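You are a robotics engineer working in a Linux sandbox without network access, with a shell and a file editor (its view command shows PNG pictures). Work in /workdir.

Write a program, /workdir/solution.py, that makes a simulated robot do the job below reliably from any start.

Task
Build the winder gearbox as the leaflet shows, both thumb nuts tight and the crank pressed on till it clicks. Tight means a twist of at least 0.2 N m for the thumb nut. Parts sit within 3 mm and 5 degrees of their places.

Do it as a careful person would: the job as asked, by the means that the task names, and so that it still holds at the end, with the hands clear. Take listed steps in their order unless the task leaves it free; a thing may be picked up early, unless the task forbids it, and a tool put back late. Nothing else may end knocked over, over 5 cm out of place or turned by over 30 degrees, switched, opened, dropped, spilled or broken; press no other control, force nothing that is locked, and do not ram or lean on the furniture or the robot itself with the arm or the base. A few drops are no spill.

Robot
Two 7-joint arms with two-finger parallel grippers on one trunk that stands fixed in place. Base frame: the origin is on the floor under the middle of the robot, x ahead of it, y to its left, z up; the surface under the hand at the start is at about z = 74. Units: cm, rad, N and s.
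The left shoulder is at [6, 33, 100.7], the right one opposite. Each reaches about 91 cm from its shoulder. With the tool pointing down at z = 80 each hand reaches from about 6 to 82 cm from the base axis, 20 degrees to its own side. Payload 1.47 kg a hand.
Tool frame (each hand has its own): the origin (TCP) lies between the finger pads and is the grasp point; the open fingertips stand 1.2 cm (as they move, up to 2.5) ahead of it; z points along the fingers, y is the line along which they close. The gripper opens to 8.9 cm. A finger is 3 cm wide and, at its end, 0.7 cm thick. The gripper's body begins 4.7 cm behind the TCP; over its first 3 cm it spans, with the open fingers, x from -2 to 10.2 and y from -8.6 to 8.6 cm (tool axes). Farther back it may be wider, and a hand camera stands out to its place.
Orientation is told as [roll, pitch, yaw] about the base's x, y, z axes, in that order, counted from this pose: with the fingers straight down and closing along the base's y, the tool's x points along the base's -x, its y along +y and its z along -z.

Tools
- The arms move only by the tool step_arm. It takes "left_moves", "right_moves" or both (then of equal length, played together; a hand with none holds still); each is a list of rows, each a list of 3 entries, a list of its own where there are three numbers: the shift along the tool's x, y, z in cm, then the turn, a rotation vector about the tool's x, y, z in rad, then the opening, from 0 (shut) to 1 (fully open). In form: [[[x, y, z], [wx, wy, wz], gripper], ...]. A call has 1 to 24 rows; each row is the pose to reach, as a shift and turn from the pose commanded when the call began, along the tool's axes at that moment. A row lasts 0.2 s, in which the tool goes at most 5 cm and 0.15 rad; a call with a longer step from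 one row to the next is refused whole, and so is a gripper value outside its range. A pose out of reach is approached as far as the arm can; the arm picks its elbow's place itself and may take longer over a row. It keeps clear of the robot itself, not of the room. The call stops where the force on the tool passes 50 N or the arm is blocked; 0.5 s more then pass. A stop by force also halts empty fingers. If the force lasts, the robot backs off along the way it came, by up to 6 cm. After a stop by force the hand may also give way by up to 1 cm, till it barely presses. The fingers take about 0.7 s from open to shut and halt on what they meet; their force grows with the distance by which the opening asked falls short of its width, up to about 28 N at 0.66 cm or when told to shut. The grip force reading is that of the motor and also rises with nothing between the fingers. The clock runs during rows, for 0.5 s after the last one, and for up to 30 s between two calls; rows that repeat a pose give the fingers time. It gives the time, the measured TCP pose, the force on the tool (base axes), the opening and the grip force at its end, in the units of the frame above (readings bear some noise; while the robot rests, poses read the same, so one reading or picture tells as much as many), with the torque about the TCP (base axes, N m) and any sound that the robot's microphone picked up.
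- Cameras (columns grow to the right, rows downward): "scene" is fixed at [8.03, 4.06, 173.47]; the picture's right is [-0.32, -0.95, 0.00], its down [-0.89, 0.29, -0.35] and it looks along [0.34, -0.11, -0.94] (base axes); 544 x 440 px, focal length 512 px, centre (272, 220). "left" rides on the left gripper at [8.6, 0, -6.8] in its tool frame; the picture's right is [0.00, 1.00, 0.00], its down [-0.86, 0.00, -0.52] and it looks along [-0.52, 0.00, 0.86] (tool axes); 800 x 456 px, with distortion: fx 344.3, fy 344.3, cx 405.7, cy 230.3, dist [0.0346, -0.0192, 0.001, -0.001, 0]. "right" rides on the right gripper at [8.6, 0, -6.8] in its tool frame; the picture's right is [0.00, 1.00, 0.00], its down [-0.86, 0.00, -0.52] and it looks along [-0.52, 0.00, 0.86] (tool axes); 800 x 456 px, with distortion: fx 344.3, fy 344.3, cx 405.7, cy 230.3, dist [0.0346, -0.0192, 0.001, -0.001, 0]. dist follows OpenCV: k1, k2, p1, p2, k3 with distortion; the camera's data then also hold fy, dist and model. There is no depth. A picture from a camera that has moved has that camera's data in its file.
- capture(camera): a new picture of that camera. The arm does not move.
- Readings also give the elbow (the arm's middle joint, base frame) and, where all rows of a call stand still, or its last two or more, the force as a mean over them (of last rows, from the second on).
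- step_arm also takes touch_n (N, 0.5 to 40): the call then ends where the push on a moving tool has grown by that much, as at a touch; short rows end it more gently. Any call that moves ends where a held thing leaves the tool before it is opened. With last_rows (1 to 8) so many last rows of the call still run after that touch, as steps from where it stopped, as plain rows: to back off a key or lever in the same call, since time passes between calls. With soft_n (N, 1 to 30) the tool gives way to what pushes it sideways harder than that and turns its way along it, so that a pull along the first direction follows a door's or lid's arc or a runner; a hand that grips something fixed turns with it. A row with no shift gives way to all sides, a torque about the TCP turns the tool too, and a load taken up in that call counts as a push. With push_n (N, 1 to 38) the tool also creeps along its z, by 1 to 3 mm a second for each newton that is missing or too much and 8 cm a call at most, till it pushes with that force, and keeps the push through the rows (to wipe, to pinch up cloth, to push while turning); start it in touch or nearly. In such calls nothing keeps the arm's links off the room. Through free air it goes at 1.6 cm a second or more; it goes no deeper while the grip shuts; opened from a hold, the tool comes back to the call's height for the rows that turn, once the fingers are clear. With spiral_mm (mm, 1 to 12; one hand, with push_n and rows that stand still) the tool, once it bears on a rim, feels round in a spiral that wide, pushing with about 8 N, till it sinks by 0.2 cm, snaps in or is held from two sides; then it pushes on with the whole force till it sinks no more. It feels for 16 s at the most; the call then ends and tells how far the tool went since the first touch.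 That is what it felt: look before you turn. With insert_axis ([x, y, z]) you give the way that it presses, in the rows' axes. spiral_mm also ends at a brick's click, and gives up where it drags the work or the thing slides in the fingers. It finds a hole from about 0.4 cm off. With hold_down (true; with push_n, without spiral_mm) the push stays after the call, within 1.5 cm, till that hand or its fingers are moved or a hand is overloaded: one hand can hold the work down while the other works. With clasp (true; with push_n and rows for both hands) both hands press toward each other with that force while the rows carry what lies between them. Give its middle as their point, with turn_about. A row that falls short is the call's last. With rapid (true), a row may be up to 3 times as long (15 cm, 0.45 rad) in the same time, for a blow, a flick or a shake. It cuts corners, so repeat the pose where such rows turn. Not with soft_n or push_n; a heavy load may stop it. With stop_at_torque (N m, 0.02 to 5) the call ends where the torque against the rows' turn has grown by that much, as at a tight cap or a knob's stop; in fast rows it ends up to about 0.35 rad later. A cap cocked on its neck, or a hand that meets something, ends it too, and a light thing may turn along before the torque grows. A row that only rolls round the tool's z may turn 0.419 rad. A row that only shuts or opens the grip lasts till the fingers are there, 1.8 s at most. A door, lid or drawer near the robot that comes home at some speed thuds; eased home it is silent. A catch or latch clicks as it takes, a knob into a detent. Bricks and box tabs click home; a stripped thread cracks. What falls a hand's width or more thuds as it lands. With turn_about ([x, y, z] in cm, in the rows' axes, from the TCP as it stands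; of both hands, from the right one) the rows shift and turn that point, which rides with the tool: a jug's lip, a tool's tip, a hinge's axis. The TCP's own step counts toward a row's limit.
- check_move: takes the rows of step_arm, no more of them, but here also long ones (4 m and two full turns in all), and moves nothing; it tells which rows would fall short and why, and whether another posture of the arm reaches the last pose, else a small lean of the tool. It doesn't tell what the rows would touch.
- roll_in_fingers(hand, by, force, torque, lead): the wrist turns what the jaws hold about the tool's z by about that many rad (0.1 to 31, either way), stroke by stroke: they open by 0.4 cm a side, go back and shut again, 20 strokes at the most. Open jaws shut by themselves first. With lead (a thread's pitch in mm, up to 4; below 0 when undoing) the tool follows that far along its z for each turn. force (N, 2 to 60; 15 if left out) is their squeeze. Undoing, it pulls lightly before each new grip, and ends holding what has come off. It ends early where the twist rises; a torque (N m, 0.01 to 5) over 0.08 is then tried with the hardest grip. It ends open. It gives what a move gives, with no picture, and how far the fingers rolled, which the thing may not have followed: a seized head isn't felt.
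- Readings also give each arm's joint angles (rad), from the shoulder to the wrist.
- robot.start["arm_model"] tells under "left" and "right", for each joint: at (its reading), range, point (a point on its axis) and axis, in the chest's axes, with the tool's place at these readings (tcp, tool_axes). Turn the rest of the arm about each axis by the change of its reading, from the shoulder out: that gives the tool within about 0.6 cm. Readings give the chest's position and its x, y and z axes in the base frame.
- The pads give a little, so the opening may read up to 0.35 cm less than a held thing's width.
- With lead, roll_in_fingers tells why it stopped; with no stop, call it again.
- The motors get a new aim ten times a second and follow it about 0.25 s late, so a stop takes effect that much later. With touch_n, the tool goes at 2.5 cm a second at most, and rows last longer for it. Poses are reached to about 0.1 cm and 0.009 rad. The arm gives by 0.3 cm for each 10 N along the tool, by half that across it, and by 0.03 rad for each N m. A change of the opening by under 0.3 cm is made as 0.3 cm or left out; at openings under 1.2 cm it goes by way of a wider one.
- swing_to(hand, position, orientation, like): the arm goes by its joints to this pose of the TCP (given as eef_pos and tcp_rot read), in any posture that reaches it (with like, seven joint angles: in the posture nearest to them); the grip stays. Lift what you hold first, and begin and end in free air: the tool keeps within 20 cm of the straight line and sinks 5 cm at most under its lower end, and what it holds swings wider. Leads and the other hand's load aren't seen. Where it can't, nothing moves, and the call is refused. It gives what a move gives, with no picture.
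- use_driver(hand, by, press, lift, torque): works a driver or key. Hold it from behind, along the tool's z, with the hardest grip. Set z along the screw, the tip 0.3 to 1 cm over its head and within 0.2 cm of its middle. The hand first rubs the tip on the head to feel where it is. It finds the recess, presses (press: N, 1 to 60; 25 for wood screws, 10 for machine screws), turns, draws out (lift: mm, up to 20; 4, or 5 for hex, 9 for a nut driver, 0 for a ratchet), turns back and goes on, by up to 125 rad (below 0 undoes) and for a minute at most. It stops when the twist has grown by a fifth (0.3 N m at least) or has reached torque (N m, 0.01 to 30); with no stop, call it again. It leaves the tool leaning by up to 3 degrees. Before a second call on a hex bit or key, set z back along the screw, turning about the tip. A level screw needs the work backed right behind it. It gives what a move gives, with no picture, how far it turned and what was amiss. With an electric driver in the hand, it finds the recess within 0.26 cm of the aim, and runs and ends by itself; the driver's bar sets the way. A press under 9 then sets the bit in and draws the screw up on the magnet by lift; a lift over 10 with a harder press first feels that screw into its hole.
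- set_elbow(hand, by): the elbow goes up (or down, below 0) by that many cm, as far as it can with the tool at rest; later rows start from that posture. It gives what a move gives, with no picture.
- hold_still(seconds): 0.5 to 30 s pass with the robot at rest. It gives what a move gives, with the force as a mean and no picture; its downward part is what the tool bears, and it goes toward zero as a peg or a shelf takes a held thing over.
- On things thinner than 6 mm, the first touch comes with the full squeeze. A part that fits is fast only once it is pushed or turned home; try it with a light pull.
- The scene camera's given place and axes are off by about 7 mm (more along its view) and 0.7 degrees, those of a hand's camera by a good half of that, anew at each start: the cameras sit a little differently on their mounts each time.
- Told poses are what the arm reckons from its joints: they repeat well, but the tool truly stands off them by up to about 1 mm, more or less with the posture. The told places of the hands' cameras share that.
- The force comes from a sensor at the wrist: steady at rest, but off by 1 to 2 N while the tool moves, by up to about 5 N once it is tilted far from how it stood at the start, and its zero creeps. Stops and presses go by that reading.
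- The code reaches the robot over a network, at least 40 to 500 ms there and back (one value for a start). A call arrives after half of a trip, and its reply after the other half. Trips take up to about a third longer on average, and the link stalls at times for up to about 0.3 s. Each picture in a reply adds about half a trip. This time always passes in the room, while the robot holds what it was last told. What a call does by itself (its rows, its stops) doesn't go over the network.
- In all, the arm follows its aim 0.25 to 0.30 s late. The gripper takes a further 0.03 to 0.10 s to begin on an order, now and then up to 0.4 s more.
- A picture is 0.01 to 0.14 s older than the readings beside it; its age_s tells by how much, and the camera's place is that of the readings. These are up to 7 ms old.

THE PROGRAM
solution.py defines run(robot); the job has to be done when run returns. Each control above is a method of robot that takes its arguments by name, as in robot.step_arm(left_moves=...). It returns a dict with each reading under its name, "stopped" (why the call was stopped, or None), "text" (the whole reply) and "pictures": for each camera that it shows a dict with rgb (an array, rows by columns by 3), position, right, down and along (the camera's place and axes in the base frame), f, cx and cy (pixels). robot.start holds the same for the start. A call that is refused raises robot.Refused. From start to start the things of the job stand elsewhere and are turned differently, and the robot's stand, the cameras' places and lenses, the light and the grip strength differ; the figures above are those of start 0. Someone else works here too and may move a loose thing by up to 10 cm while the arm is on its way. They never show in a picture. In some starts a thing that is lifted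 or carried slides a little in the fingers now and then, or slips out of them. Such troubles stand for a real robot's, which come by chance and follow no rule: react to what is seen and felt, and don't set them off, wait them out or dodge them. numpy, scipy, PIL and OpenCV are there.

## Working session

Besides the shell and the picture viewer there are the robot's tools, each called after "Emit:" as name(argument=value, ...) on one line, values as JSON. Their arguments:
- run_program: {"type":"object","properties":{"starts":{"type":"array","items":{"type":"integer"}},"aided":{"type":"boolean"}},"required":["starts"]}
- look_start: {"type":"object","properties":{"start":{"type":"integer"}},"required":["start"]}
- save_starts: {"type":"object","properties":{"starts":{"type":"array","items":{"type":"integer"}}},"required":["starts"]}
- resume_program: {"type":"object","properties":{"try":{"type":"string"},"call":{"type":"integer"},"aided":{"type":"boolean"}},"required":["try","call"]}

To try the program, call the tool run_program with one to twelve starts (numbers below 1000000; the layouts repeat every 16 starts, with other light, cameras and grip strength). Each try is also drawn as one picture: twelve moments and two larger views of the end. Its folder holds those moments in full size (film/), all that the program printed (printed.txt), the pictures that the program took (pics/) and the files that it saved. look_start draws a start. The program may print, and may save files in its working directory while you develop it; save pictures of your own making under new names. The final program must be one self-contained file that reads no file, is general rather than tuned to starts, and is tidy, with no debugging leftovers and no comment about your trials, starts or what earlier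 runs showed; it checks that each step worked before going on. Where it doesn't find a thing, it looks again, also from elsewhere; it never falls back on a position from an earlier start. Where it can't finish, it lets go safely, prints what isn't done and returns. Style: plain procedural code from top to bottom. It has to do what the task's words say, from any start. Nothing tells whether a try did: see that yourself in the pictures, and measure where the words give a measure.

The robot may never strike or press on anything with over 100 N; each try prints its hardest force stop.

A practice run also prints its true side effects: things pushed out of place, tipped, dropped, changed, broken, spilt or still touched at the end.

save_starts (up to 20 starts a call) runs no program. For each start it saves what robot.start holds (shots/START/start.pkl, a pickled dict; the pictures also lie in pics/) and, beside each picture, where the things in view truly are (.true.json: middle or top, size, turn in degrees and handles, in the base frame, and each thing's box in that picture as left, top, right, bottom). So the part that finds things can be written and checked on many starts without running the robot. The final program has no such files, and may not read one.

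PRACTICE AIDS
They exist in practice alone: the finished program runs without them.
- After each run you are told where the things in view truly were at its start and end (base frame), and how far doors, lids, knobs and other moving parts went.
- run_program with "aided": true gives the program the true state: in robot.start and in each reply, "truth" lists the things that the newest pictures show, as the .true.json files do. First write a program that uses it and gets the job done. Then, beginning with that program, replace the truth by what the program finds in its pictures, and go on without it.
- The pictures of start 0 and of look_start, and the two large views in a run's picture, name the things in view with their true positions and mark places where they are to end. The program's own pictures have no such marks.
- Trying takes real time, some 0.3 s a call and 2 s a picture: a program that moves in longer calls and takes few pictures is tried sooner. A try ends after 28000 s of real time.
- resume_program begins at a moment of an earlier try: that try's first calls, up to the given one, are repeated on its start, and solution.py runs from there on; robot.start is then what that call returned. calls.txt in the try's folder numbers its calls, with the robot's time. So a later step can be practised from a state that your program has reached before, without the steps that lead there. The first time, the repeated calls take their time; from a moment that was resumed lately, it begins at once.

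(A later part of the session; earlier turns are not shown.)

Emit:
run_program(starts=[1,3,5,7,8,9,10,11,12,13,14,15])

```text
start 1: the program ran to its end; ended at 2020 s after 1020 calls; force stops 0; side effects: none; picture: runs/024_start1/film.png
truly, at the start (base frame, cm): crank gear middle [65.0, 17.5, 77.9], turned -100.0 degrees; double gear middle [62.1, 9.5, 77.4], turned -85.0 degrees; spool pinion middle [74.2, 16.7, 77.0], turned -128.0 degrees; ball bearing middle [45.7, -18.0, 74.4], turned 39.0 degrees; ball bearing middle [70.8, -26.0, 74.4], turned -157.0 degrees; ball bearing middle [52.4, -37.7, 74.4], turned 42.0 degrees; ball bearing middle [48.4, -30.1, 74.4], turned 154.0 degrees; ball bearing middle [50.0, -23.7, 74.4], turned 113.0 degrees; ball bearing middle [44.3, -38.8, 74.4], turned 11.0 degrees; bearing plate middle [47.7, 10.0, 74.4], turned -91.0 degrees; spacer tube middle [37.2, -11.2, 76.0], turned 61.0 degrees; spacer tube middle [67.5, -2.8, 76.0], turned -121.0 degrees; thumb nut middle [38.3, -20.3, 74.6], turned -43.0 degrees; thumb nut middle [62.4, -47.0, 74.6], turned -131.0 degrees; crank middle [46.8, -6.4, 74.9], turned -98.0 degrees; gear holder middle [58.2, 16.9, 74.7], turned -85.0 degrees
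truly, at the end (base frame, cm): crank gear middle [58.5, -8.4, 79.2], turned 91.0 degrees; double gear middle [58.5, -11.9, 78.3], turned -61.0 degrees; spool pinion middle [58.5, -15.6, 78.3], turned -86.0 degrees; ball bearing middle [58.5, -15.6, 75.9], turned 16.0 degrees; ball bearing middle [58.5, -8.4, 75.9], turned 12.0 degrees; ball bearing middle [52.4, -37.7, 74.4], turned 42.0 degrees; ball bearing middle [48.4, -30.1, 74.4], turned 154.0 degrees; ball bearing middle [44.3, -38.8, 74.4], turned 11.0 degrees; bearing plate middle [58.5, -12.0, 80.4], turned -90.0 degrees; spacer tube middle [58.5, -20.2, 78.0], turned -179.0 degrees; spacer tube middle [58.5, -3.8, 78.0], turned 24.0 degrees; thumb nut middle [38.3, -20.3, 74.6], turned -43.0 degrees; thumb nut middle [62.4, -47.0, 74.6], turned -131.0 degrees; crank middle [46.8, -6.4, 74.9], turned -98.0 degrees; brown mailer right front ear middle [40.6, 46.8, 74.1], turned to -0.0 degrees (shut 90.0, open 0.0); brown mailer right inner wall middle [49.5, 39.8, 74.1], turned to 0.0 degrees (shut 90.0, open 0.0)
truly, parts that move: brown mailer right front ear turns from 90 (shut) to 0 (open) degrees: -0 at the start, -0 to -0 on the way, -0 at the end; brown mailer right inner wall turns from 90 (shut) to 0 (open) degrees: 0 at the start, 0 to 0 on the way, 0 at the end; brown mailer right lid wing turns from 90 (shut) to 0 (open) degrees: 0 at the start, 0 to 0 on the way, 0 at the end; brown mailer right wall top turns from 90 (shut) to 0 (open) degrees: 0 at the start, 0 to 0 on the way, 0 at the end
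Not fitted: plate, bearing, bearing, bearing, thumb nut, thumb nut, crank.

start 3: the program ran to its end; ended at 1019 s after 446 calls; force stops 0; side effects: none; picture: runs/024_start3/film.png
truly, at the start (base frame, cm): crank gear middle [55.7, 22.0, 78.2], turned 23.0 degrees; double gear middle [47.2, -10.1, 77.0], turned -170.0 degrees; spool pinion middle [44.7, 23.0, 77.0], turned -168.0 degrees; ball bearing middle [50.3, -23.6, 74.4], turned -36.0 degrees; ball bearing middle [63.0, -21.4, 74.4], turned 175.0 degrees; ball bearing middle [55.4, -34.5, 74.4], turned 64.0 degrees; ball bearing middle [43.7, -22.4, 74.4], turned -2.0 degrees; ball bearing middle [73.8, -34.3, 74.4], turned -84.0 degrees; ball bearing middle [60.8, -32.8, 74.4], turned 64.0 degrees; bearing plate middle [44.4, 9.3, 74.4], turned -78.0 degrees; spacer tube middle [72.7, 20.9, 76.0], turned -50.0 degrees; spacer tube middle [59.3, 34.1, 76.0], turned 82.0 degrees; thumb nut middle [71.6, -5.7, 74.6], turned 51.0 degrees; thumb nut middle [45.8, -33.3, 74.6], turned -127.0 degrees; crank middle [45.9, 30.6, 74.9], turned -92.0 degrees; gear holder middle [60.2, 15.8, 74.7], turned -88.0 degrees
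truly, at the end (base frame, cm): crank gear middle [58.4, -3.5, 79.3], turned -131.0 degrees; double gear middle [58.4, -7.1, 78.3], turned 170.0 degrees; spool pinion middle [58.4, -10.7, 78.3], turned -156.0 degrees; ball bearing middle [58.4, -10.7, 75.9], turned 174.0 degrees; ball bearing middle [58.4, -10.7, 80.8], turned -115.0 degrees; ball bearing middle [58.4, -3.5, 80.8], turned 164.0 degrees; ball bearing middle [58.4, -7.1, 80.8], turned -73.0 degrees; ball bearing middle [58.4, -3.5, 75.9], turned 75.0 degrees; bearing plate middle [58.4, -7.1, 80.4], turned -90.0 degrees; spacer tube middle [58.4, -15.3, 78.0], turned 85.0 degrees; spacer tube middle [58.4, 1.1, 78.0], turned -98.0 degrees; thumb nut middle [58.4, -15.3, 81.5], turned -171.0 degrees; thumb nut middle [58.5, 1.1, 81.5], turned 143.0 degrees; crank middle [58.5, -5.6, 84.3], turned -89.0 degrees; red bracket middle [54.0, 36.2, 75.0], turned -98.0 degrees; blue pulley middle [62.5, 43.2, 75.0], turned -90.0 degrees
truly, parts that move: brown mailer right front ear turns from 90 (shut) to 0 (open) degrees: -0 at the start, -0 to -0 on the way, -0 at the end; brown mailer right inner wall turns from 90 (shut) to 0 (open) degrees: 0 at the start, 0 to 0 on the way, 0 at the end
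The gearbox is built: both thumb nuts are tight and the crank has clicked.

start 5: the program ran to its end; ended at 1042 s after 470 calls; force stops 0; side effects: none; picture: runs/024_start5/film.png
truly, at the start (base frame, cm): crank gear middle [34.6, 20.6, 77.9], turned -79.0 degrees; double gear middle [58.7, 6.6, 76.8], turned -150.0 degrees; spool pinion middle [35.9, 12.4, 77.0], turned 145.0 degrees; ball bearing middle [62.1, -25.2, 74.4], turned 37.0 degrees; ball bearing middle [51.8, -37.5, 74.4], turned 50.0 degrees; ball bearing middle [49.7, -24.2, 74.4], turned 71.0 degrees; ball bearing middle [41.3, -24.4, 74.4], turned 99.0 degrees; ball bearing middle [37.0, -16.6, 74.4], turned -90.0 degrees; ball bearing middle [44.8, -33.3, 74.4], turned -71.0 degrees; bearing plate middle [32.3, -4.2, 74.4], turned -119.0 degrees; spacer tube middle [55.0, 35.9, 76.0], turned -6.0 degrees; spacer tube middle [56.8, 31.6, 76.0], turned 164.0 degrees; thumb nut middle [62.2, -18.1, 74.6], turned -109.0 degrees; thumb nut middle [41.2, -39.6, 74.6], turned -153.0 degrees; crank middle [49.3, 11.5, 75.2], turned 17.0 degrees; gearbox base middle [48.5, -7.0, 77.8], turned -90.0 degrees
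truly, at the end (base frame, cm): crank gear middle [48.6, -3.5, 79.3], turned 133.0 degrees; double gear middle [48.6, -7.1, 78.3], turned -145.0 degrees; spool pinion middle [48.6, -10.7, 78.3], turned 167.0 degrees; ball bearing middle [48.6, -3.5, 75.9], turned 43.0 degrees; ball bearing middle [48.6, -7.1, 80.8], turned 69.0 degrees; ball bearing middle [48.5, -10.7, 75.9], turned -127.0 degrees; ball bearing middle [48.6, -7.1, 75.9], turned -167.0 degrees; ball bearing middle [48.5, -3.5, 80.8], turned 165.0 degrees; ball bearing middle [48.5, -10.7, 80.8], turned -142.0 degrees; bearing plate middle [48.6, -7.1, 80.4], turned -90.0 degrees; spacer tube middle [48.6, 1.1, 78.0], turned 173.0 degrees; spacer tube middle [48.5, -15.3, 78.0], turned -16.0 degrees; thumb nut middle [48.5, -15.3, 81.5], turned 23.0 degrees; thumb nut middle [48.6, 1.1, 81.5], turned -41.0 degrees; crank middle [48.5, -5.6, 84.3], turned -90.0 degrees; brown mailer right inner wall middle [39.5, 44.8, 74.1], turned to 0.0 degrees (shut 90.0, open 0.0)
truly, parts that move: brown mailer right inner wall turns from 90 (shut) to 0 (open) degrees: 0 at the start, 0 to 0 on the way, 0 at the end; brown mailer right wall top turns from 90 (shut) to 0 (open) degrees: 0 at the start, 0 to 0 on the way, 0 at the end; brown mailer right front ear turns from 90 (shut) to 0 (open) degrees: -0 at the start, -0 to -0 on the way, -0 at the end; brown mailer right outer wall turns from 90 (shut) to 0 (open) degrees: 0 at the start, 0 to 0 on the way, 0 at the end
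The gearbox is built: both thumb nuts are tight and the crank has clicked.

start 7: the program ran to its end; ended at 1360 s after 651 calls; force stops 0; side effects: none; picture: runs/024_start7/film.png
truly, at the start (base frame, cm): crank gear middle [76.3, 16.9, 78.2], turned 136.0 degrees; double gear middle [53.7, -8.3, 77.0], turned -172.0 degrees; spool pinion middle [78.8, -5.6, 77.0], turned 74.0 degrees; ball bearing middle [63.9, -29.2, 74.4], turned 156.0 degrees; ball bearing middle [89.2, -37.8, 74.4], turned -65.0 degrees; ball bearing middle [60.4, -3.9, 74.4], turned -88.0 degrees; ball bearing middle [70.6, -28.9, 74.4], turned -172.0 degrees; ball bearing middle [65.7, -46.1, 74.4], turned -73.0 degrees; ball bearing middle [79.4, -11.4, 74.4], turned 44.0 degrees; bearing plate middle [56.4, 18.3, 74.4], turned -129.0 degrees; spacer tube middle [57.0, -27.7, 76.0], turned 21.0 degrees; spacer tube middle [68.8, 13.1, 76.3], turned 155.0 degrees; thumb nut middle [72.1, -47.2, 74.6], turned 169.0 degrees; thumb nut middle [72.1, -34.1, 74.6], turned 95.0 degrees; crank middle [53.4, 4.2, 74.9], turned 63.0 degrees; gearbox base middle [68.5, -12.0, 77.8], turned -90.0 degrees
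truly, at the end (base frame, cm): crank gear middle [68.5, -8.4, 79.2], turned 100.0 degrees; double gear middle [68.6, -12.0, 78.3], turned 162.0 degrees; spool pinion middle [68.5, -15.6, 78.3], turned -58.0 degrees; ball bearing middle [68.6, -8.4, 75.9], turned -21.0 degrees; ball bearing middle [68.6, -12.0, 80.8], turned -5.0 degrees; ball bearing middle [68.6, -15.6, 75.9], turned 15.0 degrees; ball bearing middle [68.6, -8.4, 80.8], turned 135.0 degrees; ball bearing middle [68.5, -15.6, 80.8], turned -106.0 degrees; bearing plate middle [68.5, -12.0, 80.4], turned -90.0 degrees; spacer tube middle [68.5, -20.2, 78.0], turned -159.0 degrees; spacer tube middle [68.6, -3.8, 78.0], turned 51.0 degrees; thumb nut middle [68.5, -3.8, 81.5], turned -112.0 degrees; thumb nut middle [68.5, -20.2, 81.5], turned -88.0 degrees; crank middle [53.1, -18.0, 74.9], turned 92.0 degrees; brown mailer right front ear middle [50.6, 46.8, 74.1], turned to -0.0 degrees (shut 90.0, open 0.0); brown mailer front wall middle [50.5, 59.0, 74.1], turned to 0.0 degrees (shut 90.0, open 0.0)
truly, parts that move: brown mailer right front ear turns from 90 (shut) to 0 (open) degrees: -0 at the start, -0 to -0 on the way, -0 at the end; brown mailer front wall turns from 90 (shut) to 0 (open) degrees: 0 at the start, 0 to 0 on the way, 0 at the end
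Not fitted: crank.

start 8: the program ran to its end; ended at 960 s after 435 calls; force stops 0; side effects: none; picture: runs/024_start8/film.png
truly, at the start (base frame, cm): crank gear middle [54.8, 21.2, 78.3], turned -86.0 degrees; double gear middle [55.4, 8.7, 77.3], turned -28.0 degrees; spool pinion middle [67.4, 3.9, 77.0], turned 162.0 degrees; ball bearing middle [49.9, -7.2, 74.4], turned 20.0 degrees; ball bearing middle [62.1, -22.3, 74.4], turned -162.0 degrees; ball bearing middle [60.6, -39.6, 74.4], turned -33.0 degrees; ball bearing middle [67.6, -11.8, 74.4], turned 144.0 degrees; ball bearing middle [44.1, -13.2, 74.4], turned 52.0 degrees; ball bearing middle [54.7, -22.9, 74.4], turned -39.0 degrees; bearing plate middle [42.5, 3.0, 74.4], turned 90.0 degrees; spacer tube middle [70.5, 26.1, 76.0], turned -91.0 degrees; spacer tube middle [46.7, 18.6, 76.0], turned -55.0 degrees; thumb nut middle [37.9, -19.1, 74.6], turned -150.0 degrees; thumb nut middle [61.0, -28.7, 74.6], turned 12.0 degrees; crank middle [66.7, 31.2, 74.9], turned 0.0 degrees; gear holder middle [59.2, 17.9, 74.7], turned -90.0 degrees
truly, at the end (base frame, cm): crank gear middle [58.5, -3.5, 79.3], turned 111.0 degrees; double gear middle [58.5, -7.2, 78.3], turned 15.0 degrees; spool pinion middle [58.5, -10.7, 78.3], turned -177.0 degrees; ball bearing middle [58.5, -10.7, 75.9], turned -45.0 degrees; ball bearing middle [58.5, -10.7, 80.8], turned 3.0 degrees; ball bearing middle [58.5, -3.5, 80.8], turned 170.0 degrees; ball bearing middle [58.5, -3.4, 75.9], turned -166.0 degrees; ball bearing middle [58.5, -7.2, 80.8], turned -42.0 degrees; bearing plate middle [58.5, -7.1, 80.4], turned 90.0 degrees; spacer tube middle [58.5, -15.3, 78.0],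 turned 29.0 degrees; spacer tube middle [58.5, 1.1, 78.0], turned 140.0 degrees; thumb nut middle [58.5, 1.1, 81.5], turned -173.0 degrees; thumb nut middle [58.5, -15.3, 81.5], turned -175.0 degrees; crank middle [58.6, -5.6, 84.3], turned -89.0 degrees; brown mailer right front ear middle [40.6, 51.8, 74.1], turned to -0.0 degrees (shut 90.0, open 0.0); brown mailer right inner wall middle [49.5, 44.8, 74.1], turned to 0.0 degrees (shut 90.0, open 0.0)
truly, parts that move: brown mailer right front ear turns from 90 (shut) to 0 (open) degrees: -0 at the start, -0 to -0 on the way, -0 at the end; brown mailer right inner wall turns from 90 (shut) to 0 (open) degrees: 0 at the start, 0 to 0 on the way, 0 at the end; brown mailer right lid wing turns from 90 (shut) to 0 (open) degrees: 0 at the start, 0 to 0 on the way, 0 at the end; brown mailer right wall top turns from 90 (shut) to 0 (open) degrees: 0 at the start, 0 to 0 on the way, 0 at the end
The gearbox is built: both thumb nuts are tight and the crank has clicked.

start 9: the program ran to its end; ended at 475 s after 245 calls; force stops 0; side effects: none; picture: runs/024_start9/film.png
truly, at the start (base frame, cm): crank gear middle [60.9, 33.6, 77.9], turned -70.0 degrees; double gear middle [43.1, -6.0, 77.0], turned -126.0 degrees; spool pinion middle [62.9, 8.9, 77.0], turned -93.0 degrees; ball bearing middle [47.2, -27.9, 74.4], turned 175.0 degrees; ball bearing middle [44.4, -13.3, 74.4], turned -5.0 degrees; ball bearing middle [53.2, -26.8, 74.4], turned -59.0 degrees; ball bearing middle [64.7, -11.8, 74.4], turned -14.0 degrees; ball bearing middle [60.6, -22.7, 74.4], turned -141.0 degrees; ball bearing middle [36.7, -25.9, 74.4], turned 154.0 degrees; bearing plate middle [42.5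, 10.5, 74.4], turned 96.0 degrees; spacer tube middle [34.1, 5.3, 76.0], turned -82.0 degrees; spacer tube middle [62.3, -7.4, 76.0], turned -43.0 degrees; thumb nut middle [34.0, -12.3, 74.6], turned -73.0 degrees; thumb nut middle [70.6, -43.7, 74.6], turned 137.0 degrees; crank middle [42.6, 29.0, 74.9], turned -88.0 degrees; gearbox base middle [53.5, -7.0, 77.8], turned -90.0 degrees
truly, at the end (base frame, cm): crank gear middle [53.6, -3.3, 79.2], turned 120.0 degrees; double gear middle [53.5, -7.0, 78.3], turned -159.0 degrees; spool pinion middle [53.6, -10.7, 78.3], turned -98.0 degrees; ball bearing middle [47.2, -27.9, 74.4], turned 175.0 degrees; ball bearing middle [53.6, -10.7, 75.9], turned 134.0 degrees; ball bearing middle [53.2, -26.8, 74.4], turned -59.0 degrees; ball bearing middle [53.6, -3.3, 75.9], turned 45.0 degrees; ball bearing middle [36.7, -25.9, 74.4], turned 154.0 degrees; bearing plate middle [42.5, 10.5, 74.4], turned 96.0 degrees; spacer tube middle [53.5, -15.2, 78.0], turned -36.0 degrees; spacer tube middle [60.0, -9.7, 74.8], turned -90.0 degrees; thumb nut middle [34.0, -12.3, 74.6], turned -73.0 degrees; thumb nut middle [70.6, -43.7, 74.6], turned 137.0 degrees; crank middle [42.6, 29.0, 74.9], turned -88.0 degrees; brown mailer right inner wall middle [44.5, 44.8, 74.1], turned to 0.0 degrees (shut 90.0, open 0.0); brown mailer right wall top middle [44.5, 48.0, 74.1], turned to 0.0 degrees (shut 90.0, open 0.0)
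truly, parts that move: brown mailer right front ear turns from 90 (shut) to 0 (open) degrees: -0 at the start, -0 to -0 on the way, -0 at the end; brown mailer right inner wall turns from 90 (shut) to 0 (open) degrees: 0 at the start, 0 to 0 on the way, 0 at the end; brown mailer right wall top turns from 90 (shut) to 0 (open) degrees: 0 at the start, 0 to 0 on the way, 0 at the end
Not fitted: spacer, plate, bearing, bearing, bearing, thumb nut, thumb nut, crank.

start 10: the program ran to its end; ended at 1006 s after 471 calls; force stops 0; side effects: none; picture: runs/024_start10/film.png
truly, at the start (base frame, cm): crank gear middle [38.9, -10.6, 77.9], turned 113.0 degrees; double gear middle [72.7, 20.0, 77.0], turned 35.0 degrees; spool pinion middle [64.7, 32.6, 77.0], turned -71.0 degrees; ball bearing middle [74.8, -34.0, 74.4], turned 9.0 degrees; ball bearing middle [38.7, -33.2, 74.4], turned 154.0 degrees; ball bearing middle [68.0, -34.1, 74.4], turned -160.0 degrees; ball bearing middle [61.7, 2.7, 74.4], turned 162.0 degrees; ball bearing middle [58.8, -39.2, 74.4], turned -123.0 degrees; ball bearing middle [57.7, -26.3, 74.4], turned 141.0 degrees; bearing plate middle [38.8, 24.1, 74.4], turned -46.0 degrees; spacer tube middle [66.4, 20.8, 76.0], turned 49.0 degrees; spacer tube middle [34.3, 0.3, 76.0], turned 153.0 degrees; thumb nut middle [63.1, -9.8, 74.6], turned 150.0 degrees; thumb nut middle [47.1, -22.9, 74.6], turned 64.0 degrees; crank middle [53.7, 22.6, 75.2], turned -108.0 degrees; gear holder middle [54.5, 18.8, 74.7], turned -87.0 degrees
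truly, at the end (base frame, cm): crank gear middle [53.6, -3.4, 79.2], turned -9.0 degrees; double gear middle [53.6, -7.1, 78.3], turned 48.0 degrees; spool pinion middle [53.6, -10.7, 78.3], turned -62.0 degrees; ball bearing middle [53.6, -3.4, 80.8], turned 51.0 degrees; ball bearing middle [53.6, -3.4, 75.9], turned 2.0 degrees; ball bearing middle [53.6, -10.7, 80.8], turned 19.0 degrees; ball bearing middle [53.6, -10.7, 75.9], turned 85.0 degrees; ball bearing middle [53.6, -7.1, 80.8], turned -94.0 degrees; bearing plate middle [53.6, -7.1, 80.4], turned 90.0 degrees; spacer tube middle [53.5, 1.1, 78.0], turned -116.0 degrees; spacer tube middle [53.6, -15.2, 78.0], turned 16.0 degrees; thumb nut middle [53.6, -15.2, 81.5], turned -79.0 degrees; thumb nut middle [53.5, 1.2, 81.5], turned -63.0 degrees; crank middle [53.7, 22.6, 75.2], turned -108.0 degrees; brown mailer right inner wall middle [44.5, 44.8, 74.1], turned to 0.0 degrees (shut 90.0, open 0.0); brown mailer right wall top middle [44.5, 48.0, 74.1], turned to 0.0 degrees (shut 90.0, open 0.0)
truly, parts that move: brown mailer right front ear turns from 90 (shut) to 0 (open) degrees: -0 at the start, -0 to -0 on the way, -0 at the end; brown mailer right inner wall turns from 90 (shut) to 0 (open) degrees: 0 at the start, 0 to 0 on the way, 0 at the end; brown mailer right wall top turns from 90 (shut) to 0 (open) degrees: 0 at the start, 0 to 0 on the way, 0 at the end
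Not fitted: crank.

start 11: the program ran to its end; ended at 1906 s after 1052 calls; force stops 0; side effects: none; picture: runs/024_start11/film.png
truly, at the start (base frame, cm): crank gear middle [86.3, 21.2, 77.9], turned -180.0 degrees; double gear middle [57.5, 20.2, 77.3], turned 135.0 degrees; spool pinion middle [70.5, 20.3, 75.1], turned 111.0 degrees; ball bearing middle [64.3, -31.3, 74.4], turned 95.0 degrees; ball bearing middle [42.8, -14.1, 74.4], turned -52.0 degrees; ball bearing middle [71.6, -15.1, 74.4], turned -161.0 degrees; ball bearing middle [47.4, -26.3, 74.4], turned -85.0 degrees; ball bearing middle [66.5, -41.9, 74.4], turned -177.0 degrees; ball bearing middle [69.7, -28.1, 74.4], turned -107.0 degrees; bearing plate middle [49.5, -3.2, 74.4], turned 86.0 degrees; spacer tube middle [72.6, 25.4, 76.0], turned -54.0 degrees; spacer tube middle [71.2, 5.0, 76.0], turned -115.0 degrees; thumb nut middle [66.2, -22.2, 74.6], turned -72.0 degrees; thumb nut middle [54.1, -30.0, 74.6], turned 22.0 degrees; crank middle [48.6, 30.0, 74.9], turned 132.0 degrees; gear holder middle [60.3, 18.7, 74.7], turned -103.0 degrees
truly, at the end (base frame, cm): crank gear middle [63.5, -3.4, 79.2], turned 123.0 degrees; double gear middle [63.5, -7.0, 78.3], turned -38.0 degrees; spool pinion middle [63.5, -10.6, 78.3], turned 162.0 degrees; ball bearing middle [64.3, -31.3, 74.4], turned 95.0 degrees; ball bearing middle [63.5, -10.6, 75.9], turned 126.0 degrees; ball bearing middle [47.4, -26.3, 74.4], turned -85.0 degrees; ball bearing middle [66.5, -41.9, 74.4], turned -177.0 degrees; ball bearing middle [63.5, -3.4, 75.9], turned 72.0 degrees; bearing plate middle [63.5, -6.9, 80.4], turned 90.0 degrees; spacer tube middle [63.5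, 1.2, 78.0], turned 141.0 degrees; spacer tube middle [63.5, -15.2, 78.0], turned -41.0 degrees; thumb nut middle [66.2, -22.2, 74.6], turned -72.0 degrees; thumb nut middle [54.1, -30.0, 74.6], turned 22.0 degrees; crank middle [48.6, 30.0, 74.9], turned 132.0 degrees; brown mailer right inner wall middle [54.5, 44.9, 74.1], turned to 0.0 degrees (shut 90.0, open 0.0); brown mailer right wall top middle [54.5, 48.0, 74.1], turned to 0.0 degrees (shut 90.0, open 0.0)
truly, parts that move: brown mailer right inner wall turns from 90 (shut) to 0 (open) degrees: 0 at the start, 0 to 0 on the way, 0 at the end; brown mailer right front ear turns from 90 (shut) to 0 (open) degrees: -0 at the start, -0 to -0 on the way, -0 at the end; brown mailer right wall top turns from 90 (shut) to 0 (open) degrees: 0 at the start, 0 to 0 on the way, 0 at the end
Not fitted: plate, bearing, bearing, bearing, thumb nut, thumb nut, crank.

start 12: the program ran to its end; ended at 443 s after 228 calls; force stops 0; side effects: none; picture: runs/024_start12/film.png
truly, at the start (base frame, cm): crank gear middle [66.9, 24.3, 78.2], turned -58.0 degrees; double gear middle [72.5, 12.1, 77.0], turned -38.0 degrees; spool pinion middle [73.5, -5.5, 77.0], turned 124.0 degrees; ball bearing middle [54.7, -6.2, 74.4], turned 158.0 degrees; ball bearing middle [66.0, -28.8, 74.4], turned 16.0 degrees; ball bearing middle [53.0, -35.2, 74.4], turned -122.0 degrees; ball bearing middle [74.6, 2.6, 74.4], turned -164.0 degrees; ball bearing middle [73.9, -30.5, 74.4], turned -63.0 degrees; ball bearing middle [74.6, -16.9, 74.4], turned 90.0 degrees; bearing plate middle [53.7, 19.9, 74.4], turned 93.0 degrees; spacer tube middle [59.8, 24.3, 76.3], turned -107.0 degrees; spacer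 tube middle [73.2, 23.6, 76.0], turned 117.0 degrees; thumb nut middle [43.5, -22.8, 74.6], turned -153.0 degrees; thumb nut middle [55.7, -23.5, 74.6], turned -145.0 degrees; crank middle [45.4, 13.6, 74.9], turned 24.0 degrees; red bracket middle [59.0, 36.2, 75.0], turned -98.0 degrees
truly, at the end (base frame, cm): crank gear middle [63.5, -3.4, 79.2], turned 142.0 degrees; double gear middle [63.5, -7.0, 78.3], turned -17.0 degrees; spool pinion middle [63.5, -10.6, 78.3], turned -145.0 degrees; ball bearing middle [63.5, -10.6, 75.9], turned 105.0 degrees; ball bearing middle [66.0, -28.8, 74.4], turned 16.0 degrees; ball bearing middle [53.0, -35.2, 74.4], turned -122.0 degrees; ball bearing middle [63.5, -3.4, 75.9], turned 60.0 degrees; ball bearing middle [73.9, -30.5, 74.4], turned -63.0 degrees; bearing plate middle [53.7, 19.9, 74.4], turned 93.0 degrees; spacer tube middle [59.8, 24.3, 76.3], turned -107.0 degrees; spacer tube middle [55.8, 9.0, 74.8], turned -33.0 degrees; thumb nut middle [43.5, -22.8, 74.6], turned -153.0 degrees; thumb nut middle [55.7, -23.5, 74.6], turned -145.0 degrees; crank middle [45.4, 13.6, 74.9], turned 24.0 degrees; gear holder middle [64.0, 20.9, 74.7], turned -94.0 degrees; red bracket middle [59.0, 36.2, 75.0], turned -98.0 degrees
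truly, parts that move: brown mailer right front ear turns from 90 (shut) to 0 (open) degrees: -0 at the start, -0 to -0 on the way, -0 at the end
CRASH

start 13: the program ran to its end; ended at 1124 s after 497 calls; force stops 0; side effects: none; picture: runs/024_start13/film.png
truly, at the start (base frame, cm): crank gear middle [36.6, -9.0, 77.9], turned -35.0 degrees; double gear middle [73.2, 13.5, 77.0], turned -24.0 degrees; spool pinion middle [41.8, 23.6, 75.1], turned -144.0 degrees; ball bearing middle [55.0, -30.0, 74.4], turned 56.0 degrees; ball bearing middle [63.8, -34.0, 74.4], turned -172.0 degrees; ball bearing middle [50.4, -41.3, 74.4], turned -119.0 degrees; ball bearing middle [45.8, -34.3, 74.4], turned 44.0 degrees; ball bearing middle [44.3, -7.9, 74.4], turned -111.0 degrees; ball bearing middle [73.6, -42.3, 74.4], turned 71.0 degrees; bearing plate middle [37.9, 15.8, 74.4], turned -90.0 degrees; spacer tube middle [39.5, 0.4, 76.0], turned -155.0 degrees; spacer tube middle [43.4, 16.4, 76.0], turned -130.0 degrees; thumb nut middle [41.6, -18.7, 74.6], turned -150.0 degrees; thumb nut middle [33.4, -24.0, 74.6], turned -92.0 degrees; crank middle [70.0, 26.6, 74.9], turned 139.0 degrees; gearbox base middle [53.5, -12.0, 77.8], turned -90.0 degrees
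truly, at the end (base frame, cm): crank gear middle [53.5, -8.5, 79.3], turned -163.0 degrees; double gear middle [53.5, -12.1, 78.3], turned -3.0 degrees; spool pinion middle [53.4, -15.8, 78.3], turned -149.0 degrees; ball bearing middle [53.4, -15.8, 80.8], turned 50.0 degrees; ball bearing middle [53.5, -8.5, 80.8], turned 93.0 degrees; ball bearing middle [53.5, -8.5, 75.9], turned -135.0 degrees; ball bearing middle [53.4, -15.8, 75.9], turned 22.0 degrees; ball bearing middle [53.5, -12.1, 80.8], turned 115.0 degrees; bearing plate middle [53.5, -12.1, 80.4], turned -90.0 degrees; spacer tube middle [53.4, -20.3, 78.0], turned -20.0 degrees; spacer tube middle [53.5, -4.0, 78.0], turned 145.0 degrees; thumb nut middle [53.4, -20.3, 81.5], turned -12.0 degrees; thumb nut middle [53.5, -3.9, 81.5], turned 153.0 degrees; crank middle [53.5, -10.6, 84.3], turned -89.0 degrees; brown mailer right inner wall middle [44.5, 39.8, 74.1], turned to 0.0 degrees (shut 90.0, open 0.0); brown mailer right outer wall middle [44.5, 46.2, 74.1], turned to 0.0 degrees (shut 90.0, open 0.0)
truly, parts that move: brown mailer right front ear turns from 90 (shut) to 0 (open) degrees: -0 at the start, -0 to -0 on the way, -0 at the end; brown mailer right wall top turns from 90 (shut) to 0 (open) degrees: 0 at the start, 0 to 0 on the way, 0 at the end; brown mailer right inner wall turns from 90 (shut) to 0 (open) degrees: 0 at the start, 0 to 0 on the way, 0 at the end; brown mailer right outer wall turns from 90 (shut) to 0 (open) degrees: 0 at the start, 0 to 0 on the way, 0 at the end
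The gearbox is built: both thumb nuts are tight and the crank has clicked.

start 14: the program ran to its end; ended at 343 s after 192 calls; force stops 0; side effects: none; picture: runs/024_start14/film.png
truly, at the start (base frame, cm): crank gear middle [34.9, 20.2, 77.9], turned 19.0 degrees; double gear middle [66.6, 19.0, 77.0], turned 167.0 degrees; spool pinion middle [54.0, 6.8, 77.3], turned -35.0 degrees; ball bearing middle [41.0, -13.7, 74.4], turned -53.0 degrees; ball bearing middle [61.5, -42.9, 74.4], turned -19.0 degrees; ball bearing middle [43.4, -20.3, 74.4], turned 82.0 degrees; ball bearing middle [42.7, -53.9, 74.4], turned -137.0 degrees; ball bearing middle [59.0, -33.6, 74.4], turned 4.0 degrees; ball bearing middle [47.0, -38.5, 74.4], turned 100.0 degrees; bearing plate middle [42.4, 1.9, 74.4], turned -90.0 degrees; spacer tube middle [46.5, 18.1, 76.0], turned 121.0 degrees; spacer tube middle [61.3, -13.1, 76.0], turned 138.0 degrees; thumb nut middle [44.5, -30.1, 74.6], turned 21.0 degrees; thumb nut middle [34.5, -35.4, 74.6], turned -33.0 degrees; crank middle [34.8, -6.7, 74.9], turned 64.0 degrees; gearbox base middle [53.5, -17.0, 77.8], turned -90.0 degrees
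truly, at the end (base frame, cm): crank gear middle [53.5, -13.4, 79.2], turned -134.0 degrees; double gear middle [53.5, -17.0, 78.3], turned 179.0 degrees; spool pinion middle [53.5, -20.6, 78.3], turned 120.0 degrees; ball bearing middle [61.5, -42.9, 74.4], turned -19.0 degrees; ball bearing middle [53.5, -20.6, 75.9], turned 44.0 degrees; ball bearing middle [42.7, -53.9, 74.4], turned -137.0 degrees; ball bearing middle [53.5, -13.4, 75.9], turned -168.0 degrees; ball bearing middle [47.0, -38.5, 74.4], turned 100.0 degrees; bearing plate middle [42.4, 1.9, 74.4], turned -90.0 degrees; spacer tube middle [46.5, 18.1, 76.0], turned 121.0 degrees; spacer tube middle [53.5, -25.2, 78.0], turned -132.0 degrees; thumb nut middle [44.5, -30.1, 74.6], turned 21.0 degrees; thumb nut middle [34.5, -35.4, 74.6], turned -33.0 degrees; crank middle [34.8, -6.7, 74.9], turned 64.0 degrees; brown mailer right wall top middle [44.5, 38.0, 74.1], turned to 0.0 degrees (shut 90.0, open 0.0); brown mailer right inner wall middle [44.5, 34.8, 74.1], turned to 0.0 degrees (shut 90.0, open 0.0)
truly, parts that move: brown mailer right front ear turns from 90 (shut) to 0 (open) degrees: -0 at the start, -0 to -0 on the way, -0 at the end; brown mailer right outer wall turns from 90 (shut) to 0 (open) degrees: 0 at the start, 0 to 0 on the way, 0 at the end; brown mailer right wall top turns from 90 (shut) to 0 (open) degrees: 0 at the start, 0 to 0 on the way, 0 at the end; brown mailer right inner wall turns from 90 (shut) to 0 (open) degrees: 0 at the start, 0 to 0 on the way, 0 at the end
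Not fitted: spacer, plate, bearing, bearing, bearing, thumb nut, thumb nut, crank.

start 15: the program ran to its end; ended at 1894 s after 1075 calls; force stops 0; side effects: none; picture: runs/024_start15/film.png
truly, at the start (base frame, cm): crank gear middle [43.3, 9.5, 77.9], turned 84.0 degrees; double gear middle [55.5, 29.0, 77.0], turned 178.0 degrees; spool pinion middle [75.5, 29.1, 77.0], turned -167.0 degrees; ball bearing middle [55.5, -30.5, 74.4], turned 5.0 degrees; ball bearing middle [57.1, -23.3, 74.4], turned -119.0 degrees; ball bearing middle [60.3, -43.0, 74.4], turned -72.0 degrees; ball bearing middle [50.7, -17.6, 74.4], turned -57.0 degrees; ball bearing middle [74.4, -43.0, 74.4], turned -124.0 degrees; ball bearing middle [63.2, -30.3, 74.4], turned -130.0 degrees; bearing plate middle [52.9, 15.3, 74.4], turned -90.0 degrees; spacer tube middle [84.8, 15.4, 76.0], turned -95.0 degrees; spacer tube middle [73.3, 2.5, 76.0], turned 38.0 degrees; thumb nut middle [55.3, -40.7, 74.6], turned -15.0 degrees; thumb nut middle [70.0, -33.7, 74.6], turned 0.0 degrees; crank middle [51.1, -6.0, 74.9], turned 74.0 degrees; gearbox base middle [63.5, -7.0, 77.8], turned -90.0 degrees
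truly, at the end (base frame, cm): crank gear middle [63.5, -3.4, 79.2], turned -60.0 degrees; double gear middle [63.5, -7.0, 78.3], turned -177.0 degrees; spool pinion middle [63.5, -10.6, 78.3], turned -97.0 degrees; ball bearing middle [55.5, -30.5, 74.4], turned 5.0 degrees; ball bearing middle [60.3, -43.0, 74.4], turned -72.0 degrees; ball bearing middle [63.4, -10.6, 75.9], turned -74.0 degrees; ball bearing middle [74.4, -43.0, 74.4], turned -124.0 degrees; ball bearing middle [63.5, -3.4, 75.9], turned 45.0 degrees; bearing plate middle [63.5, -7.0, 80.4], turned -90.0 degrees; spacer tube middle [63.5, 1.2, 78.0], turned 43.0 degrees; spacer tube middle [63.5, -15.2, 78.0], turned 82.0 degrees; thumb nut middle [55.3, -40.7, 74.6], turned -15.0 degrees; thumb nut middle [70.0, -33.7, 74.6], turned 0.0 degrees; crank middle [51.1, -6.0, 74.9], turned 74.0 degrees; brown mailer right inner wall middle [54.5, 44.9, 74.1], turned to 0.0 degrees (shut 90.0, open 0.0); brown mailer right wall top middle [54.5, 48.0, 74.1], turned to 0.0 degrees (shut 90.0, open 0.0)
truly, parts that move: brown mailer right front ear turns from 90 (shut) to 0 (open) degrees: -0 at the start, -0 to -0 on the way, -0 at the end; brown mailer right inner wall turns from 90 (shut) to 0 (open) degrees: 0 at the start, 0 to 0 on the way, 0 at the end; brown mailer right wall top turns from 90 (shut) to 0 (open) degrees: 0 at the start, 0 to 0 on the way, 0 at the end
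Not fitted: plate, bearing, bearing, bearing, thumb nut, thumb nut, crank.
```

```bash
cd /workdir; for s in 1 3 5 7 8 9 10 11 12 13 14 15; do echo "== $s"; grep -E "^>>|CPU|Error|leant" runs/024_start$s/log.txt | cut -c1-130 | uniq -c | head -14; done; tail -12 runs/024_start12/log.txt | cut -c1-200
```

```text
== 1
      1 >> Trouble: the spacer has slipped out of the fingers.
      1 >> Trouble: the plate is 0.5 cm off its height.
      1 >> Trouble: the plate is not where it was.
     10 >> Trouble: no plate is to be had.
      1 >> Not fitted: plate, bearing, bearing, bearing, thumb nut, thumb nut, crank.
      1 CPU 85.280555973
== 3
      1 >> Trouble: the bearing is not where it was.
      1 >> The gearbox is built: both thumb nuts are tight and the crank has clicked.
      1 CPU 48.352449017
== 5
      1 >> Trouble: the bearing has slipped out of the fingers.
      2 >> Trouble: the bearing does not go in.
      1 >> Trouble: the thumb nut has slipped out of the fingers.
      1 >> The gearbox is built: both thumb nuts are tight and the crank has clicked.
      1 CPU 41.046920285
== 7
      1 >> Trouble: the spacer is not where it was.
      5 >> Trouble: the hands cannot meet over the crank.
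      1 >> Trouble: the right camera does not find the crank in the other hand.
      6 >> Trouble: the hands cannot meet over the crank.
      1 >> Not fitted: crank.
      1 CPU 70.465735138
== 8
      1 >> Trouble: the spacer is not where it was.
      1 >> The gearbox is built: both thumb nuts are tight and the crank has clicked.
      1 CPU 43.600908306
== 9
      1 >> Trouble: the spacer has slipped out of the fingers.
      2 >> Trouble: the spacer is not where it was.
     10 >> Trouble: no spacer is to be had.
      1 >> Not fitted: spacer, plate, bearing, bearing, bearing, thumb nut, thumb nut, crank.
      1 CPU 29.635958998
== 10
     12 >> Trouble: the fingers met something at the crank.
      1 >> Not fitted: crank.
      1 CPU 42.331236725
== 11
      1 >> Trouble: the plate is 0.6 cm off its height.
      1 >> Trouble: the plate is not where it was.
     10 >> Trouble: no plate is to be had.
      1 >> Not fitted: plate, bearing, bearing, bearing, thumb nut, thumb nut, crank.
      1 CPU 90.012434392
== 12
      1 >> Trouble: the spacer is not where it was.
      1 >> Trouble: the spacer has slipped out of the fingers.
      1 >> Trouble: the spacer is not where it was.
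      1     try: _run(Spy(robot)); checkpoint('end'); note('CPU',_time.process_time())
      1 IndexError: list index out of range
== 13
      1 >> Trouble: the fingers met 0.0 cm where the bearing has 2.6.
      1 >> Trouble: the bearing is not where it was.
      1 >> The gearbox is built: both thumb nuts are tight and the crank has clicked.
      1 CPU 42.744201505
== 14
     12 >> Trouble: no spacer is to be had.
      1 >> Not fitted: spacer, plate, bearing, bearing, bearing, thumb nut, thumb nut, crank.
      1 CPU 27.199470256
== 15
      1 >> Trouble: the double gear does not go in.
      1 >> Trouble: the plate is 0.5 cm off its height.
      1 >> Trouble: the plate is not where it was.
     10 >> Trouble: no plate is to be had.
      1 >> Not fitted: plate, bearing, bearing, bearing, thumb nut, thumb nut, crank.
      1 CPU 90.613766829
                    ~~~~~~~^^^^^^^^^^
  File "solution.py", line 1867, in install
    return _install(*step)
  File "solution.py", line 1775, in install
    hand = fetch(kind, place)
  File "solution.py", line 1517, in fetch
    options = grip_options(part, fitters)
  File "solution.py", line 1244, in grip_options
    goals, width = np.array([c[0] for c in choices]), choices[0][1]
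                                                      ~~~~~~~^^^
IndexError: list index out of range
```

```bash
cd /workdir; for s in 1 11 15 3; do echo == $s; awk '/^FIT plate/{f=1} f{print; n++} n>34{exit}' runs/024_start$s/log.txt | grep -E "#|TOP|>>|goal|base moves" | sed -E 's/ q \[.*//' | cut -c1-170 | sed -n '5,22p'; done
```

```text
== 1
   goal [ 58.546 -11.976  82.536]
  #253 507s step l [58.54, -11.98, 83.98] [0.0, 0.003, -1.567] F [0.1, -0.9, -0.1] Mz -0.01 w 4.41 {'touch_n': 3} stopped in row 7 (left hand): the force on the tool chan
  #254 513s step l [58.53, -12.0, 82.53] [-0.003, 0.002, -1.567] F [-2.5, -1.0, 2.0] Mz 0.02 w 4.41 {'push_n': 3.5}  
  #255 514s step l [58.56, -11.98, 82.36] [-0.003, 0.002, -1.567] F [0.7, -0.5, 0.0] Mz 0.0 w 5.72   
  #256 516s step l [58.58, -11.96, 86.66] [-0.003, 0.002, -1.567] F [0.5, -0.4, 0.0] Mz 0.0 w 5.72   
  #257 517s step l [58.61, -11.95, 86.72] [-0.003, 0.002, -1.567] F [0.6, -0.5, 0.2] Mz 0.0 w 5.72   
  #258 518s step l [58.61, -11.95, 86.73] [-0.003, 0.002, -1.567] F [0.5, -0.6, 0.2] Mz 0.0 w 0.0   
  #259 520s step l [58.41, -15.78, 86.66] [-0.002, 0.0, -1.567] F [0.4, -0.6, 0.1] Mz 0.0 w 0.0   
  #260 522s step l [58.4, -15.78, 84.07] [-0.003, 0.002, -1.567] F [0.4, -0.7, 0.3] Mz 0.0 w 0.0 {'touch_n': 4}  
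  #261 524s step l [58.46, -15.82, 83.79] [-0.003, 0.002, -1.567] F [0.5, -0.8, 0.8] Mz 0.0 w 0.0 {'touch_n': 3} stopped in row 6 (left hand): the force on the tool chang
  #262 530s step l [58.51, -15.81, 83.79] [0.004, -0.003, -1.569] F [0.3, -0.6, 4.6] Mz -0.01 w 0.0 {'push_n': 5}  
  #263 536s step l [58.48, -15.81, 83.79] [0.004, -0.003, -1.569] F [0.1, -0.7, 4.6] Mz 0.0 w 0.0 {'push_n': 5}  
  #264 541s step l [58.48, -15.78, 83.79] [0.003, -0.003, -1.567] F [1.0, -0.7, 4.6] Mz 0.01 w 0.0 {'push_n': 5}  
   TOP off 0.459
>> Trouble: the plate is 0.5 cm off its height.
  #265 542s step l [58.38, -15.78, 86.45] [0.002, -0.002, -1.569] F [0.6, -0.5, 0.3] Mz 0.0 w 0.0   
  #266 546s swin l [33.02, 40.0, 104.03] [0.002, -0.002, -1.571] F [0.7, -0.8, 0.3] Mz 0.0 w 0.0   
  #267 547s step r [32.95, -32.96, 103.93] [-0.004, 0.0, 1.571] F [-0.1, -0.4, 0.1] Mz 0.0 w 5.68   
== 11
   goal [63.637 -7.004 82.551]
  #278 502s step l [63.63, -6.98, 84.06] [0.0, 0.005, 1.574] F [-0.2, -0.2, -0.1] Mz -0.03 w 4.41 {'touch_n': 3} stopped in row 6 (left hand): the force on the tool chang
  #279 508s step l [63.59, -6.94, 82.61] [0.002, 0.003, 1.574] F [-2.9, 3.4, 2.2] Mz -0.27 w 4.41 {'push_n': 3.5}  
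  #280 509s step l [63.59, -6.95, 82.61] [0.002, 0.003, 1.572] F [0.3, -0.1, -0.3] Mz 0.0 w 5.71   
  #281 511s step l [63.68, -7.02, 86.79] [0.002, 0.005, 1.572] F [0.3, -0.2, -0.6] Mz 0.0 w 5.71   
  #282 512s step l [63.67, -7.01, 86.74] [0.002, 0.003, 1.572] F [0.2, -0.2, -0.4] Mz 0.0 w 5.71   
  #283 513s step l [63.67, -7.01, 86.74] [0.002, 0.003, 1.572] F [0.3, -0.2, -0.3] Mz 0.0 w 0.0   
  #284 514s step l [63.67, -9.61, 86.86] [-0.002, 0.007, 1.572] F [0.4, -0.1, 0.1] Mz 0.0 w 0.0   
  #285 516s step l [63.56, -9.5, 83.92] [0.002, 0.004, 1.573] F [0.4, -0.3, -0.3] Mz 0.01 w 0.0 {'touch_n': 4}  
  #286 518s step l [63.58, -9.53, 83.9] [0.002, 0.004, 1.573] F [0.2, -0.1, 0.0] Mz 0.01 w 0.0 {'touch_n': 3} stopped in row 4 (left hand): the force on the tool changed 
  #287 523s step l [63.68, -9.55, 83.9] [-0.002, 0.009, 1.573] F [-0.5, 0.1, 4.2] Mz -0.01 w 0.0 {'push_n': 5}  
  #288 529s step l [63.69, -9.57, 83.9] [-0.005, 0.007, 1.574] F [-0.3, 0.3, 4.8] Mz 0.0 w 0.0 {'push_n': 5}  
  #289 534s step l [63.68, -9.62, 83.95] [-0.005, 0.007, 1.574] F [0.7, -1.0, 4.8] Mz 0.0 w 0.0 {'push_n': 5}  
   TOP off 0.619
>> Trouble: the plate is 0.6 cm off its height.
  #290 536s step l [63.59, -9.51, 86.37] [-0.002, 0.002, 1.574] F [0.3, -0.1, -0.4] Mz 0.0 w 0.0   
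  #291 539s swin l [33.01, 40.02, 104.04] [0.003, -0.001, -1.574] F [0.4, -0.2, -0.5] Mz 0.0 w 0.0   
  #292 540s step r [33.0, -32.98, 103.95] [-0.002, -0.001, 1.571] F [-0.2, -0.2, 0.0] Mz 0.0 w 5.68   
== 15
   goal [63.455 -6.926 82.516]
  #299 552s step l [63.49, -6.95, 82.52] [-0.002, 0.0, 1.576] F [0.0, 0.0, 0.9] Mz 0.0 w 4.4 {'touch_n': 3} stopped in row 18 (left hand): the force on the tool changed b
  #300 553s step l [63.49, -6.94, 82.52] [-0.002, 0.0, 1.576] F [-0.1, 0.2, 0.5] Mz 0.01 w 5.72   
  #301 554s step l [63.41, -6.96, 86.91] [-0.002, 0.0, 1.576] F [-0.3, 0.3, 0.2] Mz 0.01 w 5.72   
  #302 555s step l [63.42, -6.96, 86.89] [-0.002, 0.0, 1.576] F [-0.4, 0.2, 0.3] Mz 0.01 w 5.72   
  #303 557s step l [63.42, -6.96, 86.89] [-0.002, 0.0, 1.576] F [-0.3, 0.2, 0.3] Mz 0.01 w 0.0   
  #304 558s step l [63.29, -9.82, 86.87] [-0.002, -0.002, 1.576] F [-0.1, 0.4, 0.4] Mz 0.01 w 0.0   
  #305 560s step l [63.31, -9.87, 84.08] [-0.002, 0.0, 1.576] F [0.1, 0.3, 0.5] Mz 0.01 w 0.0 {'touch_n': 4}  
  #306 562s step l [63.37, -9.89, 83.79] [-0.002, 0.0, 1.576] F [-0.2, 0.2, 1.1] Mz 0.0 w 0.0 {'touch_n': 3} stopped in row 6 (left hand): the force on the tool changed b
  #307 567s step l [63.38, -9.87, 83.78] [-0.005, 0.003, 1.576] F [-0.2, 0.1, 4.7] Mz 0.02 w 0.0 {'push_n': 5}  
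  #308 573s step l [63.44, -9.88, 83.81] [-0.005, 0.003, 1.576] F [-0.8, 0.1, 5.1] Mz 0.02 w 0.0 {'push_n': 5}  
  #309 578s step l [63.42, -9.86, 83.81] [-0.005, 0.003, 1.576] F [-0.4, 0.6, 5.6] Mz 0.02 w 0.0 {'push_n': 5}  
   TOP off 0.479
>> Trouble: the plate is 0.5 cm off its height.
  #310 579s step l [63.35, -9.77, 86.41] [-0.002, 0.0, 1.576] F [0.0, 0.3, 0.4] Mz 0.01 w 0.0   
  #311 583s swin l [32.96, 40.06, 103.97] [0.002, 0.004, -1.571] F [-0.6, 0.2, 0.0] Mz 0.02 w 0.0   
  #312 585s step r [33.01, -33.04, 104.04] [-0.002, -0.002, 1.571] F [0.2, 0.5, -0.1] Mz 0.0 w 5.68   
  #313 587s swin r [63.44, -6.96, 93.92] [0.002, -0.002, 1.573] F [0.0, 0.4, -0.2] Mz 0.0 w 5.68   
== 3
   goal [58.484 -7.083 82.537]
  #250 472s step l [58.53, -7.04, 83.14] [-0.002, 0.005, 1.576] F [0.2, 0.2, 0.6] Mz -0.02 w 4.41 {'touch_n': 3} stopped in row 14 (left hand): the force on the tool chan
  #251 478s step l [58.54, -7.05, 82.55] [0.003, 0.0, 1.573] F [-0.5, 0.8, 2.6] Mz -0.03 w 4.41 {'push_n': 3.5}  
  #252 479s step l [58.45, -7.1, 82.44] [0.003, 0.0, 1.573] F [0.2, -0.1, -0.3] Mz -0.01 w 5.71   
  #253 481s step l [58.49, -7.08, 86.76] [0.003, 0.0, 1.573] F [0.4, -0.4, -0.4] Mz -0.01 w 5.71   
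  #254 482s step l [58.49, -7.08, 86.76] [0.003, 0.0, 1.573] F [0.4, -0.3, -0.4] Mz -0.02 w 5.71   
  #255 483s step l [58.49, -7.08, 86.76] [0.003, 0.0, 1.573] F [0.3, -0.2, -0.4] Mz -0.02 w 0.0   
  #256 484s step l [58.38, -12.95, 86.78] [0.003, -0.002, 1.573] F [0.3, -0.1, -0.5] Mz -0.01 w 0.0   
  #257 486s step l [58.44, -12.95, 83.92] [0.003, 0.0, 1.573] F [0.3, -0.2, -0.2] Mz -0.01 w 0.0 {'touch_n': 4}  
  #258 489s step l [58.47, -13.01, 83.31] [0.003, 0.0, 1.573] F [0.2, -0.1, 0.2] Mz -0.01 w 0.0 {'touch_n': 3} stopped in row 9 (left hand): the force on the tool changed
   TOP off -0.021
  #259 490s step l [58.42, -12.96, 86.87] [0.003, 0.0, 1.573] F [0.2, -0.1, -0.3] Mz -0.02 w 0.0   
  #260 491s step l [58.43, -12.96, 86.87] [0.003, 0.0, 1.573] F [0.3, 0.0, -0.2] Mz -0.02 w 0.0   
  #261 493s step l [58.36, -1.13, 86.86] [0.003, 0.002, 1.571] F [0.0, -0.2, -0.6] Mz -0.02 w 0.0   
  #262 495s step l [58.44, -1.03, 83.99] [0.003, 0.0, 1.573] F [0.4, -0.2, -0.2] Mz -0.02 w 0.0 {'touch_n': 4}  
  #263 498s step l [58.44, -1.05, 83.33] [0.003, 0.0, 1.573] F [0.2, 0.0, 0.3] Mz -0.01 w 0.0 {'touch_n': 3} stopped in row 9 (left hand): the force on the tool changed b
   TOP off -0.001
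  #264 499s step l [58.4, -1.01, 86.83] [0.002, 0.0, 1.573] F [0.3, -0.3, -0.4] Mz -0.02 w 0.0   
```

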